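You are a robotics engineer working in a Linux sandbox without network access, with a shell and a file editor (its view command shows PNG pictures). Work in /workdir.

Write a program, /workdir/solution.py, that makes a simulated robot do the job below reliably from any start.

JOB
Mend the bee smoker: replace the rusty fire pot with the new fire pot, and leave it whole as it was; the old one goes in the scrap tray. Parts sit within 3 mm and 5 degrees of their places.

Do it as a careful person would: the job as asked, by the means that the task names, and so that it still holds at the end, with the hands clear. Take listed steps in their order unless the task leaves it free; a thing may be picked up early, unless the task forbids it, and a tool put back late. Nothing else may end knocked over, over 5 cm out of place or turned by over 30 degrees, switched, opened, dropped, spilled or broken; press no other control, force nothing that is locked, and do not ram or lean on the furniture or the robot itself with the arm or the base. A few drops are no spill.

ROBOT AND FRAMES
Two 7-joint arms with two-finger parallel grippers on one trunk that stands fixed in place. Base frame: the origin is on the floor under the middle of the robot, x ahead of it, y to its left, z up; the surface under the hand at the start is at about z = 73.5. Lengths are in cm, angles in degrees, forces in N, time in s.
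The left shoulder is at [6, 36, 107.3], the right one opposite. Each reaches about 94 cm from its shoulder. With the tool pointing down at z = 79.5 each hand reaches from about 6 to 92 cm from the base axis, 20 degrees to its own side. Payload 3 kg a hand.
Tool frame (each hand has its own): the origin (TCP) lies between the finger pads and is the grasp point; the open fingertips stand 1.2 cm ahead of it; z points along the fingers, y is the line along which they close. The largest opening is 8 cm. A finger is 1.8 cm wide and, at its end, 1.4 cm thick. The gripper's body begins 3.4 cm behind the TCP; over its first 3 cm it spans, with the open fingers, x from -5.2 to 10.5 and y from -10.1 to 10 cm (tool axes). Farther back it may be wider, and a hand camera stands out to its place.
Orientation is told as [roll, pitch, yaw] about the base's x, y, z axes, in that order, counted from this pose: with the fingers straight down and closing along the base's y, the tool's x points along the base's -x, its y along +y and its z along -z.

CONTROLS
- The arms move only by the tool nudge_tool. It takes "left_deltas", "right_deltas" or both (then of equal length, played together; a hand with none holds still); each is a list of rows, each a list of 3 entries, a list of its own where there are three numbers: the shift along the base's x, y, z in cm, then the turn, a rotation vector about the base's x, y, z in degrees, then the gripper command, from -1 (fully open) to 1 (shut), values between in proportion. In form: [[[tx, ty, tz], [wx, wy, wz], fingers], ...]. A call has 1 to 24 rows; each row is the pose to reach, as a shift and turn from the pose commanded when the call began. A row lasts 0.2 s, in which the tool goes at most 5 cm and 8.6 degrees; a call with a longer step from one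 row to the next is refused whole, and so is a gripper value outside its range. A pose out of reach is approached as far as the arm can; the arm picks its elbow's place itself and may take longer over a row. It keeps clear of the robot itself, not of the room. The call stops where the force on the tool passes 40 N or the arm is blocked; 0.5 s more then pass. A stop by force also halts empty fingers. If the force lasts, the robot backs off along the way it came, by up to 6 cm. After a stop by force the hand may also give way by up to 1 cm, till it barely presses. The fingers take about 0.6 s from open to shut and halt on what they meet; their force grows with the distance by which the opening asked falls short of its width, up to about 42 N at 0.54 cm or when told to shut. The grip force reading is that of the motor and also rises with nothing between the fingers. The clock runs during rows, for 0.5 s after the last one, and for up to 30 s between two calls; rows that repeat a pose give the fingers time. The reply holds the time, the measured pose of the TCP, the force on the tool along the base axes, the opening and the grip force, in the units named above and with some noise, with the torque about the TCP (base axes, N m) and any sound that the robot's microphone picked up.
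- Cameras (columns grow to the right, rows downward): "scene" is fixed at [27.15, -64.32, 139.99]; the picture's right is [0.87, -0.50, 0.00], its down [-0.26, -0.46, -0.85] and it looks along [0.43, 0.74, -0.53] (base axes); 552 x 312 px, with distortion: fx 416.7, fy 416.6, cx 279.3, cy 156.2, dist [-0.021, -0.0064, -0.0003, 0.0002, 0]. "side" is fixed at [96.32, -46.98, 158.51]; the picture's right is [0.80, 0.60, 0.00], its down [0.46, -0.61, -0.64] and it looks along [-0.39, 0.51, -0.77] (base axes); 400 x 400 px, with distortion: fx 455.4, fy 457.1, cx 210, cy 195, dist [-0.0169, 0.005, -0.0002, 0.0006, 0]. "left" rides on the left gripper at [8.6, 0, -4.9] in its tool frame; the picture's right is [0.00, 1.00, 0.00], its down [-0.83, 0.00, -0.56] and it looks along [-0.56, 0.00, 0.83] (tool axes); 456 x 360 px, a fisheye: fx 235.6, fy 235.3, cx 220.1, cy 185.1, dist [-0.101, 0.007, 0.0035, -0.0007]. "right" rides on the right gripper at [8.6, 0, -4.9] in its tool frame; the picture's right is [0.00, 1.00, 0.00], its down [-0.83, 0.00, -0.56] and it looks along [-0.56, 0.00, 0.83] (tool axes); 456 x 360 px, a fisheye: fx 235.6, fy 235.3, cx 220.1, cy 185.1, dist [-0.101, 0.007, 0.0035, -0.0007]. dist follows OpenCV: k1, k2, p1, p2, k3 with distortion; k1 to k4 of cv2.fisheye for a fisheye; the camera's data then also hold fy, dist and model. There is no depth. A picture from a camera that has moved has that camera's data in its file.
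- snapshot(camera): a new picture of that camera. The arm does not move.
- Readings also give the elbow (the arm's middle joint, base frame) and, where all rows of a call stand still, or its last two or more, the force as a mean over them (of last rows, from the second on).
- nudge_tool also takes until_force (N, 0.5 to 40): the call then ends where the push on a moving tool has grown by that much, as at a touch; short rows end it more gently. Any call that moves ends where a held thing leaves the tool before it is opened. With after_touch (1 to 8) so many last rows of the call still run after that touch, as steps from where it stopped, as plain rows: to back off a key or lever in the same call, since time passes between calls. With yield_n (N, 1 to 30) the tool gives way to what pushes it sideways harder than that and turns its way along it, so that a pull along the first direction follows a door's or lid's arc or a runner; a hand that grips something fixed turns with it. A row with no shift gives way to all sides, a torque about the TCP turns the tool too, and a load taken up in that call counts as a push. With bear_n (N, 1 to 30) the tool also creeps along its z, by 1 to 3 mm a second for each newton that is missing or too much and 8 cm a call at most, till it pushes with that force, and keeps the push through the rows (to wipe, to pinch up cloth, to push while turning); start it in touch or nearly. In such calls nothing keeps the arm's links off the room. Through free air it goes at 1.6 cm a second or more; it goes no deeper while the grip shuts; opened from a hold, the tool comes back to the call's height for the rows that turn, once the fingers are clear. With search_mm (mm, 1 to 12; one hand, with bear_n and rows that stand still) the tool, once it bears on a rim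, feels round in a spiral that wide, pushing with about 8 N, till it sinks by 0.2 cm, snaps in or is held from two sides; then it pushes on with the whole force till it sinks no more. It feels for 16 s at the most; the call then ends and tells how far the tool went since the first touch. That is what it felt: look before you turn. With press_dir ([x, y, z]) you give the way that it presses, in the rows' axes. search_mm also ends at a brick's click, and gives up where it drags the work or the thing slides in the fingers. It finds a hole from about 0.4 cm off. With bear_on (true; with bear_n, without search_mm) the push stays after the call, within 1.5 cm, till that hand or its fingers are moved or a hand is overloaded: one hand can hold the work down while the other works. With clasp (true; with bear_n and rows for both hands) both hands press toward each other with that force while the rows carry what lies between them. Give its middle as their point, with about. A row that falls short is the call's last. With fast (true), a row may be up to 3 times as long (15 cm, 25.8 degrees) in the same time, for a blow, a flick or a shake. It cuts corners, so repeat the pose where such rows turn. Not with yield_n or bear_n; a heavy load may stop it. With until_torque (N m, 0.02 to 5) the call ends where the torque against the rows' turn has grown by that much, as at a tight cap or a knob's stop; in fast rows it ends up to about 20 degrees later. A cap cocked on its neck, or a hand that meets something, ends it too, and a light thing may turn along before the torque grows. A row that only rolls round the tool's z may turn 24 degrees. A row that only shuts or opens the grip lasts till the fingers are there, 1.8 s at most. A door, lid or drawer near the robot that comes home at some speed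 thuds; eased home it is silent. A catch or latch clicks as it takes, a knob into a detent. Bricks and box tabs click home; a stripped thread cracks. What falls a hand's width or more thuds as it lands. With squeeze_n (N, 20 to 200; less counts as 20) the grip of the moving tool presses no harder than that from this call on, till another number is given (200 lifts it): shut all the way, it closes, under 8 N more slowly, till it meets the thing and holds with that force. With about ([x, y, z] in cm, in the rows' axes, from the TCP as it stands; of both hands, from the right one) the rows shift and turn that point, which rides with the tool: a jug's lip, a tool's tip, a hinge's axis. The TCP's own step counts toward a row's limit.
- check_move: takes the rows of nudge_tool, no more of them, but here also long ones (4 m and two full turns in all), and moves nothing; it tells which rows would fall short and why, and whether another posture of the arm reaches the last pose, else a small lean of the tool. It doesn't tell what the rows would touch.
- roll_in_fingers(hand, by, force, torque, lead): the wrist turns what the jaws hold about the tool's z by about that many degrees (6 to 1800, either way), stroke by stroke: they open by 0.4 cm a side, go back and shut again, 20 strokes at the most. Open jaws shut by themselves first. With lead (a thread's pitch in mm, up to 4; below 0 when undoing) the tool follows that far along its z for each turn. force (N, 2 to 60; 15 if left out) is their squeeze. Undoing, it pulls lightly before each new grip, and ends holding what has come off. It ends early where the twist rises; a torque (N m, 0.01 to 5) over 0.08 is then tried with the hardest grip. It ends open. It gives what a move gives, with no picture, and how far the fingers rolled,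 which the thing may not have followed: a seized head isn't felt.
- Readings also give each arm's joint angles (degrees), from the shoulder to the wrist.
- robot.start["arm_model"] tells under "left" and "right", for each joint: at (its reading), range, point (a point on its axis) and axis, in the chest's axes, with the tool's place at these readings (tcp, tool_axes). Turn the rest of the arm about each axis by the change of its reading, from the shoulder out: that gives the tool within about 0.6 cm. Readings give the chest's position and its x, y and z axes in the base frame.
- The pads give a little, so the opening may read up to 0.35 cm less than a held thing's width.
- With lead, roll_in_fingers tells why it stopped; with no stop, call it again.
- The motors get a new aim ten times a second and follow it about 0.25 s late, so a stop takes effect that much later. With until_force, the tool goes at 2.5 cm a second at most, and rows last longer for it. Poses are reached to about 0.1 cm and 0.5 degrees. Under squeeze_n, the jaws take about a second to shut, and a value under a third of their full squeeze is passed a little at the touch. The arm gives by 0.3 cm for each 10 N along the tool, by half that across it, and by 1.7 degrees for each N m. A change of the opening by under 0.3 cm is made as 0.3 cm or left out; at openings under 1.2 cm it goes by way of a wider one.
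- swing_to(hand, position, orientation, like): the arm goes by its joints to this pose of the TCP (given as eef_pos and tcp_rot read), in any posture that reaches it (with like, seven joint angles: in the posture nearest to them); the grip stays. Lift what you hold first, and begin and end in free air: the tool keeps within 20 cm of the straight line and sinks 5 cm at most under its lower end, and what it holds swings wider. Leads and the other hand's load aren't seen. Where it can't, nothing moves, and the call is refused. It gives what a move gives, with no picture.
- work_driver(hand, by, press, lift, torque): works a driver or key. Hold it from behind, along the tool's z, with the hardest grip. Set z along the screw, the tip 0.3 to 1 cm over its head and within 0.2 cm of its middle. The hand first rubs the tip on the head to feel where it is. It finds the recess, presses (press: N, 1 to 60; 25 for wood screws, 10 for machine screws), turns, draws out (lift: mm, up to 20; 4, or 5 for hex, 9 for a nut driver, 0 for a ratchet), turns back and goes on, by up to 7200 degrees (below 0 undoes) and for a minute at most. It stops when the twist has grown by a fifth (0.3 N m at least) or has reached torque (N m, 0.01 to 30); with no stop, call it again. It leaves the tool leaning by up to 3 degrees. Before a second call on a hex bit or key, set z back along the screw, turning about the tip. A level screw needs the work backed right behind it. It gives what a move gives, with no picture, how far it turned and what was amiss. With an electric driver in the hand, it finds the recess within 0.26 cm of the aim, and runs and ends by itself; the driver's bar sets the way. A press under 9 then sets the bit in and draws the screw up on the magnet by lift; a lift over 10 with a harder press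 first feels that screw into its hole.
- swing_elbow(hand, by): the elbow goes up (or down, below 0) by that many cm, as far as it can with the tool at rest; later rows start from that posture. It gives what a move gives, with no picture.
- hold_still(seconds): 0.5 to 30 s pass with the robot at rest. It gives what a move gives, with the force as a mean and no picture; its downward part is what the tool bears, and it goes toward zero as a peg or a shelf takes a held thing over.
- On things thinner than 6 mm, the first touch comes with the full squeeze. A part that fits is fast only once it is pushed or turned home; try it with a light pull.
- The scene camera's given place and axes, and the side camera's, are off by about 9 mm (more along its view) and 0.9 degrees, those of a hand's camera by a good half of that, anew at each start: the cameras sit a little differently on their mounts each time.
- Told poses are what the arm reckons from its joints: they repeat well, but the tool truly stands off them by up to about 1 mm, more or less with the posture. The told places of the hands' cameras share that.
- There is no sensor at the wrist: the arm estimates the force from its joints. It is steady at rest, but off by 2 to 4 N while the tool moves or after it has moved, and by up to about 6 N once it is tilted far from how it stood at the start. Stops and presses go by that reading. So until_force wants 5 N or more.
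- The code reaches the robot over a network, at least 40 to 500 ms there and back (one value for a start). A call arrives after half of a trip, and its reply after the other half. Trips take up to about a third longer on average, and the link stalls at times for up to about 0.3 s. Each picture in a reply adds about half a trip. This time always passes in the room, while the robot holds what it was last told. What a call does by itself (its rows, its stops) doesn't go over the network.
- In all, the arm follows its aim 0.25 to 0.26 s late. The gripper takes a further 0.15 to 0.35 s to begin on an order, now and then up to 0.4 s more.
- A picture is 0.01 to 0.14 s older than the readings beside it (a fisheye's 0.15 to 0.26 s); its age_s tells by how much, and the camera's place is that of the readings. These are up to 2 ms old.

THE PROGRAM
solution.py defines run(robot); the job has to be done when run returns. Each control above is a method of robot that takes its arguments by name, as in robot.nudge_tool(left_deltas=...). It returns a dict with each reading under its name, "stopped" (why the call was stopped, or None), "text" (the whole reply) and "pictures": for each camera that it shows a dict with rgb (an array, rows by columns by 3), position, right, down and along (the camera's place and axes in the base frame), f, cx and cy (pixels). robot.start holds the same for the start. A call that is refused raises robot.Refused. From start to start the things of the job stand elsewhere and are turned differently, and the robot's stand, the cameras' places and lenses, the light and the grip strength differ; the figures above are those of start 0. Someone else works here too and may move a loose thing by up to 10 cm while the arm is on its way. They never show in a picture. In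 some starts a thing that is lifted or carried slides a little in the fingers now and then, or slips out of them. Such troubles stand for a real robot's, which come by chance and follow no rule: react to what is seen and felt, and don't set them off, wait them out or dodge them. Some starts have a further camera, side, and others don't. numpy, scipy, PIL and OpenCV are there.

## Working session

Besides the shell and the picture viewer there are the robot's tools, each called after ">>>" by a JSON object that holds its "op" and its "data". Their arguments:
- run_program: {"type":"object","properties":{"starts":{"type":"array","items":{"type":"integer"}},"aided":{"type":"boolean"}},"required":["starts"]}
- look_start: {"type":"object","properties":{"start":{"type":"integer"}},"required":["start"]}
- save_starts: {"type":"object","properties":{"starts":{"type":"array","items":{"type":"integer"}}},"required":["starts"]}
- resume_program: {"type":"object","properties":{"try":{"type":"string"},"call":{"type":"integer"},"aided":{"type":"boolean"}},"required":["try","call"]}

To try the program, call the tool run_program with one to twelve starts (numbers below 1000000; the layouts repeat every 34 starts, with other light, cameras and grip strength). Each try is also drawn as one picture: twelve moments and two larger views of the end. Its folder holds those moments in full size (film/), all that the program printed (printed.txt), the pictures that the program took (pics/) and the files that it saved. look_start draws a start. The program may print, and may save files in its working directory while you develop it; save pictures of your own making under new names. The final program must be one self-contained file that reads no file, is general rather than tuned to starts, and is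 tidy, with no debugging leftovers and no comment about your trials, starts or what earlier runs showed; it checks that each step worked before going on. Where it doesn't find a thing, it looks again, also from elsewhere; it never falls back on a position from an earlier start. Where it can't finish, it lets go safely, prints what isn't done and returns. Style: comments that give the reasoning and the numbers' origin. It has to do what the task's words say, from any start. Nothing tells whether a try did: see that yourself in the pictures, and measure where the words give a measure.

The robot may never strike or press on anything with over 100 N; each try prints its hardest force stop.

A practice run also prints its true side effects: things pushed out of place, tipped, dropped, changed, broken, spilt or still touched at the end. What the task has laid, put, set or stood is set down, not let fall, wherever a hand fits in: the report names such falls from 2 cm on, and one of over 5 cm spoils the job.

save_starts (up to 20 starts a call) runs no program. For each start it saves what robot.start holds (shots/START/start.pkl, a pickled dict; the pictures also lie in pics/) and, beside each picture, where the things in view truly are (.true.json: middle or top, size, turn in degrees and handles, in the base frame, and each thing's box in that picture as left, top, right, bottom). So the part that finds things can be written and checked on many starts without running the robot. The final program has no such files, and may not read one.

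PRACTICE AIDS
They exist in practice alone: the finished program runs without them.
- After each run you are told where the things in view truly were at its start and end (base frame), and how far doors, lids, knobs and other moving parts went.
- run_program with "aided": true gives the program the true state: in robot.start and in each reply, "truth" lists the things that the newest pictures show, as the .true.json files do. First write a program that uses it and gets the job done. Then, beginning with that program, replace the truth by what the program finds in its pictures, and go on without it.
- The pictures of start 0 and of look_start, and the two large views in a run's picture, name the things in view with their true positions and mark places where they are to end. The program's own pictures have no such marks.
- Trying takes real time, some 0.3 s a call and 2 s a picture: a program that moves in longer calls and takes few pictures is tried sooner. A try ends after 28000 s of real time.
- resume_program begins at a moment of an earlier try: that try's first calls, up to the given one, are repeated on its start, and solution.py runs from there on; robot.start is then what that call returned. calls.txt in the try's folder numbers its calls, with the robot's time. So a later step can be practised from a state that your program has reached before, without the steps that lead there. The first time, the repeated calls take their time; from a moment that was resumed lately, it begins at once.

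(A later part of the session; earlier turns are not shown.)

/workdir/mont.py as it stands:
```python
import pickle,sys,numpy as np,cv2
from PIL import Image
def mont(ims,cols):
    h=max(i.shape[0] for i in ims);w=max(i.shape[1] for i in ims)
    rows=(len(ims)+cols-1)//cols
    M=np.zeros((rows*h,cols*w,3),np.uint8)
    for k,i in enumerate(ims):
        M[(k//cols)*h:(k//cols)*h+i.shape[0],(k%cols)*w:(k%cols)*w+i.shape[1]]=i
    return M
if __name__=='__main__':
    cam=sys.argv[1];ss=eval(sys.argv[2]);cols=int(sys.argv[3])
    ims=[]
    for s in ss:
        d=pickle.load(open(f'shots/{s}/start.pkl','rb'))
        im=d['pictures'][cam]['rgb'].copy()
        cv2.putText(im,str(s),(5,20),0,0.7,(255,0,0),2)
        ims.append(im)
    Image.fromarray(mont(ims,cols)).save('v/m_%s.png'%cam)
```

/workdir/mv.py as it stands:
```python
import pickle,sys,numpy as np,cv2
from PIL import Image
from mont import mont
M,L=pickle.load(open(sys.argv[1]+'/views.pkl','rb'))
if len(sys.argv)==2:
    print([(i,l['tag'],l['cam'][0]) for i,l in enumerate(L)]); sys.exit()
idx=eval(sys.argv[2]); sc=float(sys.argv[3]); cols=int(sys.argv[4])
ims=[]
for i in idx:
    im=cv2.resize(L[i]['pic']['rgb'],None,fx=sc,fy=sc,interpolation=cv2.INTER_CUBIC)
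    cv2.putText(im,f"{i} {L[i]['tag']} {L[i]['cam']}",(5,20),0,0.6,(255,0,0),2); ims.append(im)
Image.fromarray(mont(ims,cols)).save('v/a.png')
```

```bash
cd /workdir; python mv.py runs/016_start19; python mv.py runs/016_start2 | cut -c 380-; python - <<'E'
import pickle,cv2
from PIL import Image
from mont import mont
ims=[]
for r,idx in (('016_start19',[22,24,25,27,29,30,31,35,36,38]),('016_start2',[-4,-1])):
    M,L=pickle.load(open(f'runs/{r}/views.pkl','rb'))
    for i in idx:
        im=L[i]['pic']['rgb'].copy(); cv2.putText(im,f"{i} {L[i]['tag']} {L[i]['cam']}",(5,20),0,0.6,(255,0,0),2); ims.append(im)
Image.fromarray(mont(ims,4)).save('v/a.png')
E
```

```text
[(0, 'start', 's'), (1, 'start', 'r'), (2, 'start', 'l'), (3, 'start', 's'), (4, 'standby', 'r'), (5, 'calib', 'l'), (6, 'calib', 'l'), (7, 'calib', 'l'), (8, 'standby', 'l'), (9, 'calib', 'r'), (10, 'calib', 'r'), (11, 'calib', 'r'), (12, 'press', 'l'), (13, 'press', 'r'), (14, 'hover', 'l'), (15, 'grasp', 'l'), (16, 'rocked', 'l'), (17, 'off', 'l'), (18, 'off', 'r'), (19, 'over', 'l'), (20, 'over', 'r'), (21, 'left', 'l'), (22, 'hover', 'l'), (23, 'grasp', 'l'), (24, 'over', 'l'), (25, 'over', 'r'), (26, 'left', 'l'), (27, 'hover', 'r'), (28, 'grasp', 'r'), (29, 'over', 'l'), (30, 'over', 'r'), (31, 'left', 'r'), (32, 'hover', 'l'), (33, 'grasp', 'l'), (34, 'over', 'l'), (35, 'over', 'r'), (36, 'near', 'l'), (37, 'near', 'r'), (38, 'on', 'l'), (39, 'end', 'l'), (40, 'end', 'r')]
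rouble', 'l'), (20, 'trouble', 'r'), (21, 'after', 'l'), (22, 'after', 'l'), (23, 'after', 'r'), (24, 'after', 'r')]
```

View /workdir/v/a.png

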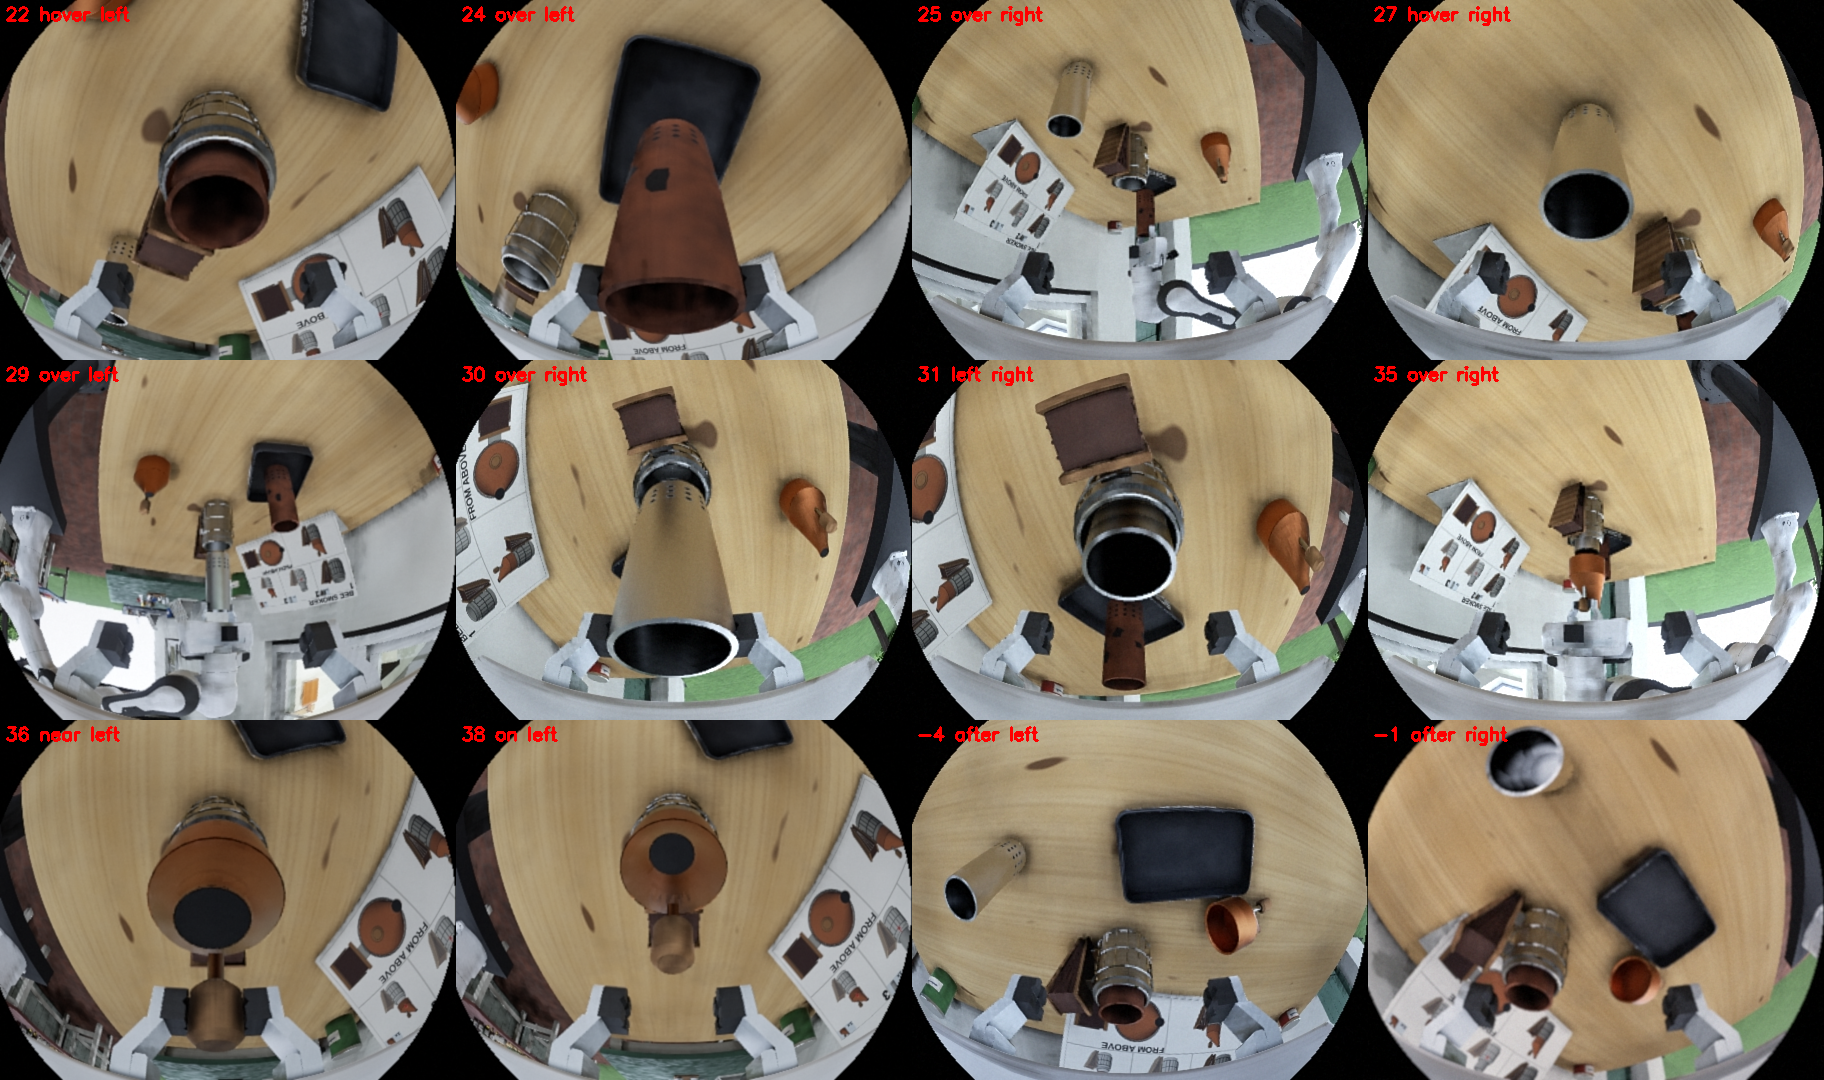

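```bash
cd /workdir && python - <<'E'
import pickle,cv2,cam
from PIL import Image
from mont import mont
ims=[]
for r,i,box in (('016_start19',31,(110,0,300,250)),('016_start19',22,(120,70,310,320)),('016_start19',7,(150,90,340,340)),('016_start21',11,(120,90,310,340))):
    M,L=pickle.load(open(f'runs/{r}/views.pkl','rb'))
    ims.append(cv2.resize(L[i]['pic']['rgb'][box[1]:box[3],box[0]:box[2]],None,fx=2.6,fy=2.6,interpolation=cv2.INTER_CUBIC))
Image.fromarray(mont(ims,4)).save('v/a.png')
E
```

```text
(no output)
```

View /workdir/v/a.png

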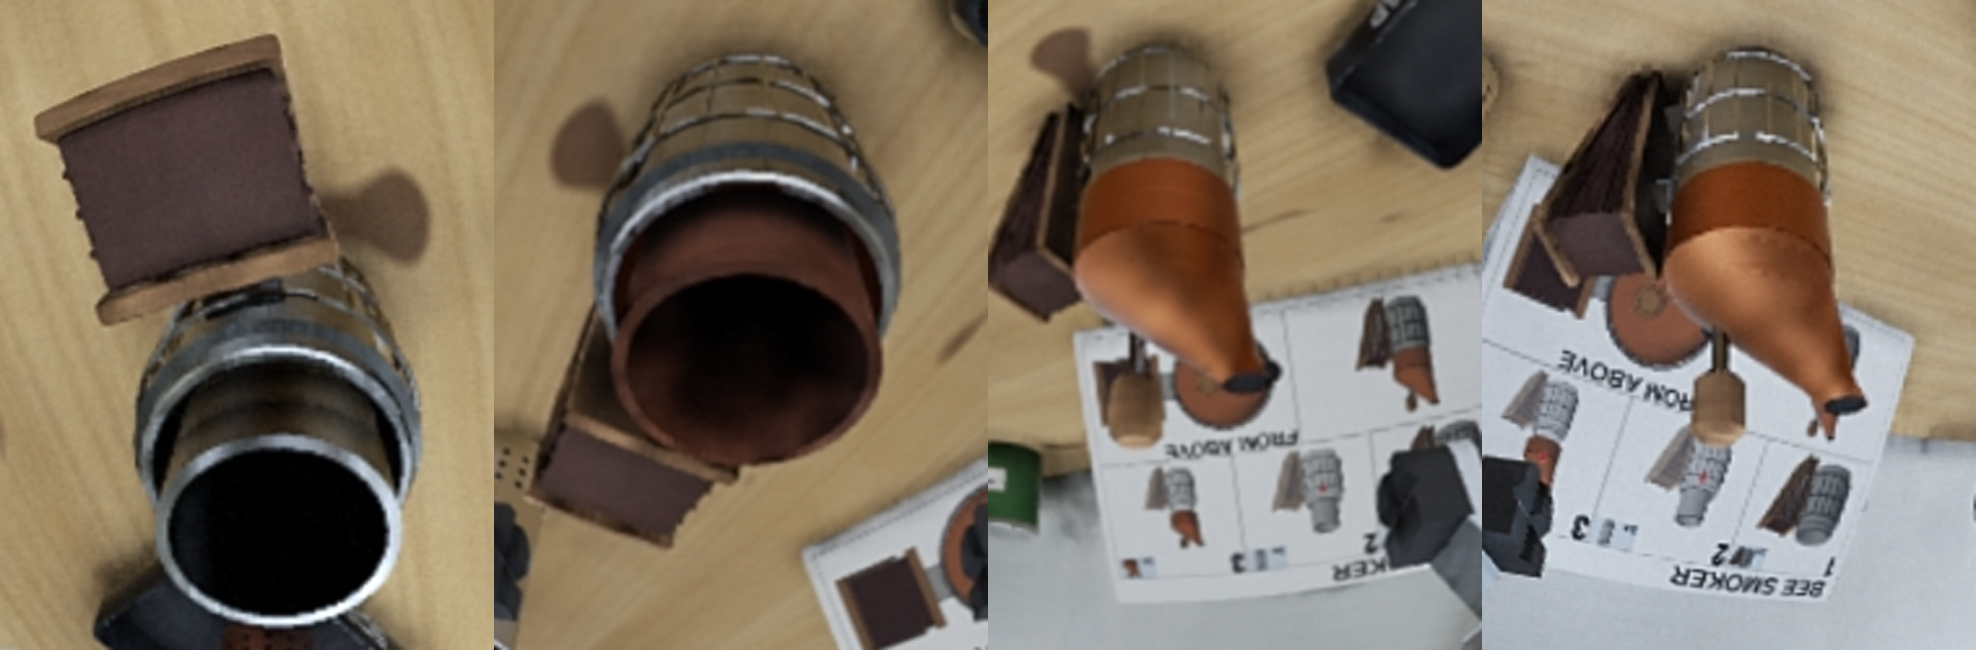

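```bash
cd /workdir && ls && cat build.sh && wc -l src/* aided.py && cat src/00_head.py src/10_things.py src/20_kin.py src/25_cam.py
```

```text
aided.py
build.sh
cam.py
crop.py
dump.py
e1.py
e2.py
e3.py
e4.py
e5.py
e6.py
e7.py
e8.py
e9.py
fake.py
lib0.py
ml.py
mont.py
mv.py
pics
runs
shots
solution.py
src
start0
t.py
t1.py
t2.py
trs.sh
v
#!/bin/bash
# build.sh out extra... : concatenates the sources
out=$1; shift
cat src/00_head.py src/10_things.py src/20_kin.py src/25_cam.py src/30_motion.py src/50_job.py src/60_steps.py "$@" > $out
  102 src/00_head.py
   85 src/10_things.py
  109 src/20_kin.py
    6 src/25_cam.py
  156 src/30_motion.py
  186 src/50_job.py
  165 src/60_steps.py
   73 aided.py
  882 total
"""Mends the bee smoker: nozzle off, rusty fire pot into the scrap tray, new fire pot in, nozzle on.

Lengths are in cm and angles in degrees. A pose is a 4 x 4 matrix in the base frame; most helpers also take
stacks of poses, so that hundreds of grasps or paths can be weighed at once.
"""
import cv2
import numpy as np
from scipy import ndimage
from scipy.spatial import ConvexHull, cKDTree
from scipy.spatial.transform import Rotation

BENCH = 73.5                                  # height of the bench top, from the task
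UP = np.array([0.0, 0.0, 1.0])


class Trouble(Exception):
    """A step could not be done or did not work out."""


# ---------------------------------------------------------------- poses

def shift(v):
    v = np.asarray(v, float)
    pose = np.tile(np.eye(4), v.shape[:-1] + (1, 1))
    pose[..., :3, 3] = v
    return pose


def turn(rotvec):
    rotvec = np.asarray(rotvec, float)
    pose = np.tile(np.eye(4), rotvec.shape[:-1] + (1, 1))
    pose[..., :3, :3] = Rotation.from_rotvec(rotvec.reshape(-1, 3), degrees=True).as_matrix().reshape(
        rotvec.shape[:-1] + (3, 3))
    return pose


def spin(angle, axis=2):
    """A turn about a coordinate axis, z unless told otherwise."""
    return turn(np.asarray(angle, float)[..., None] * np.eye(3)[axis])


def lift(height):
    return shift(np.asarray(height, float)[..., None] * UP)


def inverse(pose):
    return np.linalg.inv(pose)


def apply(pose, points):
    return points @ np.swapaxes(pose[..., :3, :3], -1, -2) + pose[..., None, :3, 3]


def place_of(pose):
    return pose[..., :3, 3]


def rotvec_between(a, b):
    """The turn, in base axes, that takes pose a to pose b."""
    m = b[..., :3, :3] @ np.swapaxes(a[..., :3, :3], -1, -2)
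    return Rotation.from_matrix(m.reshape(-1, 3, 3)).as_rotvec(degrees=True).reshape(m.shape[:-1])


def norm(v):
    return np.linalg.norm(v, axis=-1)


def unit(v):
    return v / np.maximum(norm(v), 1e-9)[..., None]


def bearing(v):
    return np.degrees(np.arctan2(v[..., 1], v[..., 0]))


def wrap(angle):
    return (angle + 180) % 360 - 180


def tilt_of(pose):
    return np.degrees(np.arccos(np.clip(pose[..., 2, 2], -1, 1)))


def gap_between(a, b):
    """Distance and angle between two poses."""
    return norm(place_of(b) - place_of(a)), norm(rotvec_between(a, b))


def blend(a, b, steps):
    """The straight way from pose a to pose b, without a itself; the steps run along the first axis."""
    a, b = np.broadcast_arrays(a, b)
    s = (np.arange(1, steps + 1) / steps).reshape((-1,) + (1,) * (a.ndim - 1))
    poses = turn(s * rotvec_between(a, b)) @ a
    poses[..., :3, 3] = place_of(a) + s * (place_of(b) - place_of(a))
    return poses


def combinations(*choices):
    """Every combination of the choices, as one flat array for each."""
    return [g.ravel() for g in np.meshgrid(*[np.asarray(c, float) for c in choices], indexing="ij")]


# ---------------------------------------------------------------- the things of the job
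# Each thing is a few convex parts in a frame of its own, z up, origin under its axis. The sizes are measured
# from pictures of the parts. The smoker's x points from the can to the bellows; the nozzle shares that frame's
# directions, so its spout lies at -x.

POT_RADIUS, POT_HEIGHT = 2.95, 14.5
CAN_FLOOR, CAN_RIM = 0.4, 12.8
NOZZLE_SEAT = 11.5                            # height of the nozzle's lower edge when it is home
KNOB = np.array([1.25, 0.0, 10.8])            # middle of the wooden knob
KNOB_RADIUS = 1.13
TRAY_FLOOR = 0.4


def ring(radius, z, x=0.0):
    a = np.linspace(0, 2 * np.pi, 48, endpoint=False)
    return np.stack([x + radius * np.cos(a), radius * np.sin(a), z + 0 * a], -1)


def prism(outline, half_width):
    """An outline of (x, z) points drawn out along y."""
    return np.array([(x, y, z) for x, z in outline for y in (-half_width, half_width)], float)


def box(x, y, z):
    return np.stack(combinations(x, y, z), -1)


class Solid:
    """A convex part that takes up room and hides what is behind it."""

    def __init__(self, *corners):
        self.corners = np.concatenate(corners)
        hull = ConvexHull(self.corners)
        self.planes = np.unique(hull.equations.round(5), axis=0)
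        a, b = combinations(np.linspace(0, 1, 40), np.linspace(0, 1, 40))
        weights = np.stack([a, b, 1 - a - b], -1)[a + b < 1.001]
        skin = (weights @ self.corners[hull.simplices]).reshape(-1, 3)
        self.skin = skin[np.unique((skin / 0.6).round(), axis=0, return_index=True)[1]]


class Thing:
    def __init__(self, name, solids, outlines=(), grip=None, width=None, opening=None):
        self.name, self.solids, self.outlines = name, solids, outlines
        self.grip, self.width = grip, width     # the point to hold it by and its width there
        self.opening = opening                  # how far the fingers open to take it
        self.skin = np.concatenate([s.skin for s in solids])
        self.local = None                       # its pose in the base frame, or in the tool frame while held
        self.holder = None

    @property
    def pose(self):
        return self.local if self.holder is None else self.holder.pose @ self.local

    def put(self, pose, holder=None):
        self.holder, self.local = holder, pose if holder is None else inverse(holder.pose) @ pose


def make_pot(name):
    return Thing(name, [Solid(ring(POT_RADIUS, 0), ring(POT_RADIUS, POT_HEIGHT))],
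                 grip=UP * (POT_HEIGHT - 0.6), width=2 * POT_RADIUS, opening=8.0)


def make_smoker():
    return Thing("smoker", [Solid(ring(3.85, 0), ring(3.85, NOZZLE_SEAT)),
                            Solid(ring(3.55, NOZZLE_SEAT), ring(3.55, CAN_RIM)),
                            Solid(prism([(5.4, 0), (6.9, 0), (11.3, 12.4), (10.8, 12.6), (5.4, 12.8)], 2.92))])


def make_nozzle():
    return Thing("nozzle", [Solid(ring(3.8, 0), ring(3.8, 4)), Solid(ring(3.8, 4), ring(0.95, 10.85, -3.9)),
                            Solid(ring(0.35, 6, KNOB[0]), ring(0.35, 9.3, KNOB[0])),
                            Solid(ring(KNOB_RADIUS, 9.3, KNOB[0]), ring(KNOB_RADIUS, 12, KNOB[0]))],
                 grip=KNOB, width=2 * KNOB_RADIUS, opening=3.8)


def make_tray():
    walls = [Solid(box((s * 9.2, s * 9.5), (-6.5, 6.5), (0, 3))) for s in (-1, 1)]
    walls += [Solid(box((-9.5, 9.5), (s * 6.2, s * 6.5), (0, 3))) for s in (-1, 1)]
    return Thing("scrap tray", walls)


def make_leaflet():
    return Thing("leaflet", [Solid(prism([(0, 0), (19.3, 0), (15.5, 26.5), (14.5, 26.5)], 21))])


# ---------------------------------------------------------------- the arms' geometry

TOOL_DOWN = np.diag([-1.0, 1.0, -1.0, 1.0])   # the tool at roll = pitch = yaw = 0, from the task


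def hand_balls(opening, inward):
    """Balls (x, y, z, radius) that cover a hand in its tool frame; sizes from the task and from its pictures."""
    balls = [(0, s * (opening / 2 + y), z, r) for s in (-1, 1)
             for y, z, r in ((0.7, 0.3, 0.9), (0.8, -0.9, 1.0), (1.4, -2.2, 1.3))]           # fingers
    balls += [(x, y, -4.6, 1.3) for x in (-1, 1) for y in np.linspace(-9, 9, 13)]            # face of the body
    balls += [(0, y, z, 3.2) for y in np.linspace(-7.4, 7.4, 7) for z in (-6.8, -8.6)]       # body
    balls += [(-4.1, y, z, 1.4) for y in (-1, 1) for z in (-6.1, -8.2)]                      # box on its back
    balls += [(9.1, 0, -5.9, 2.2), (6.6, 0, -7.8, 1.2), (4.6, 0, -9.2, 1.2)]                 # camera and stick
    balls += [(0, 0, z, 4.9) for z in (-12.5, -16, -20, -24.5)]                              # flange, last joint
    balls += [(x, -6.3 * inward, -12.3, 2.8) for x in (-1.4, 1.4)]                           # its handle
    balls += [(0, 6.5 * inward, -11.3, 2.0)]                                                 # cable
    return np.array(balls, float)


class Chain:
    """Kinematics of one arm, from the model that the robot gives."""

    def __init__(self, start, side):
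        model = start["arm_model"][side]
        chest = shift(start["chest position"])
        chest[:3, :3] = np.array(start["chest axes"]).T
        self.zero = np.array(model["at"], float)
        self.axes = unit(np.array(model["axis"]) @ chest[:3, :3].T)
        self.points = apply(chest, np.array(model["point"], float))
        self.low, self.high = np.array(model["range"], float).T
        tool = shift(model["tcp"])
        tool[:3, :3] = Rotation.from_matrix(np.array(model["tool_axes"]).T).as_matrix()
        self.tool = chest @ tool
        self.shoulder = self.points[0]
        self.inward = -np.sign(self.shoulder[1])            # the sense of a turn toward the other arm
        self.cross = np.cross(np.eye(3), self.axes[:, None, :])

    def forward(self, joints):
        """The tool's pose, and a point and the axis of each joint."""
        angle = np.radians(joints - self.zero)[..., None, None]
        rot, offset, points, axes = np.eye(3), np.zeros(joints.shape[:-1] + (3,)), [], []
        for i, k in enumerate(self.cross):
            points.append(rot @ self.points[i] + offset)
            rot = rot @ (np.eye(3) + np.sin(angle[..., i, :, :]) * k + (1 - np.cos(angle[..., i, :, :])) * (k @ k))
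            offset = points[-1] - rot @ self.points[i]
            axes.append(rot @ self.axes[i])
        pose = shift(offset)
        pose[..., :3, :3] = rot
        return pose @ self.tool, np.stack(points, -2), np.stack(axes, -2)

    def follow(self, joints, path):
        """Joint angles along a path, and how far the tool stays behind it (cm, with 3 degrees counted as 1 cm).

        The robot takes the least joint motion for each step, and so does this, hence both get the same elbow.
        """
        joints = np.broadcast_to(joints, path.shape[1:-2] + (7,))
        track, lag = [], []
        for goal in path:
            for _ in range(8):
                pose, points, axes = self.forward(joints)
                error = np.concatenate([(place_of(goal) - place_of(pose)) / 100,
                                        np.radians(rotvec_between(pose, goal))], -1)
                behind = 100 * norm(error[..., :3]) + np.degrees(norm(error[..., 3:])) / 3
                if behind.max() < 0.05:
                    break
                jac = np.concatenate([np.cross(axes, place_of(pose)[..., None, :] - points) / 100, axes], -1)
                step = jac @ np.linalg.solve(np.swapaxes(jac, -1, -2) @ jac + 3e-5 * np.eye(6), error[..., None])
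                joints = np.clip(joints + np.clip(np.degrees(step[..., 0]), -25, 25), self.low, self.high)
            track.append(joints)
            lag.append(behind)
        return np.array(track), np.array(lag)

    def slack(self, joints):
        """Degrees left to the nearest joint limit. The arm is at full stretch with its elbow at 27 degrees."""
        return np.minimum(np.minimum(joints - self.low, self.high - joints).min(-1), joints[..., 3] - 27)

    def balls(self, joints, opening):
        """Centres and radii of balls that cover the arm from the elbow on."""
        pose, points, axes = self.forward(joints)
        hand = hand_balls(opening, self.inward)
        elbow, wrist, aside = points[..., 3, :], points[..., 5, :], axes[..., 5, :] * self.inward
        back = axes[..., 4, :] * np.sign(self.axes[4] @ (self.points[3] - self.points[5]))
        # The forearm reaches the wrist by a yoke on one side, which stands 13 cm off its axis.
        links = [(wrist, 5.6), (wrist + 7.2 * aside, 6.2), (wrist + 8 * back + 6.5 * aside, 5.6),
                 (wrist + 15 * back + 3.5 * aside, 6.2), (wrist + 22 * back, 6.5), (wrist + 30 * back, 7.0),
                 (elbow + 4 * aside, 8.0), (elbow - 4 * aside, 8.0)]
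        centres = np.concatenate([apply(pose, hand[:, :3]), np.stack([c for c, _ in links], -2)], -2)
        return centres, np.concatenate([hand[:, 3], [r for _, r in links]])

    def to_polar(self, pose):
        """A tool pose as reach, bearing and height from the shoulder, then lean (two numbers) and roll.

        Ways that are straight in these numbers suit the joints. Roll is counted so that it stays in the last
        joint's range, whose middle lies 45 degrees inward; the hand turns the long way round where it must.
        """
        offset = place_of(pose) - self.shoulder
        angle = bearing(offset)
        rest = spin(-angle) @ pose @ TOOL_DOWN
        lean = unit(np.cross(UP, rest[..., :3, 2])) * tilt_of(rest)[..., None]
        roll = bearing((turn(-lean) @ rest)[..., :3, 0])
        roll = 45 * self.inward + wrap(roll - 45 * self.inward)
        return np.stack([norm(offset[..., :2]), angle, offset[..., 2], lean[..., 0], lean[..., 1], roll], -1)

    def from_polar(self, polar):
        reach, angle, height, lean_x, lean_y, roll = np.moveaxis(np.asarray(polar, float), -1, 0)
        return (shift(self.shoulder) @ spin(angle) @ shift(np.stack([reach, 0 * reach, height], -1))
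                @ turn(np.stack([lean_x, lean_y, 0 * reach], -1)) @ spin(roll) @ TOOL_DOWN)


def camera_pose(picture):
    pose = shift(picture["position"])
    pose[:3, :3] = Rotation.from_matrix(np.array([picture[k] for k in ("right", "down", "along")]).T).as_matrix()
    return pose
```

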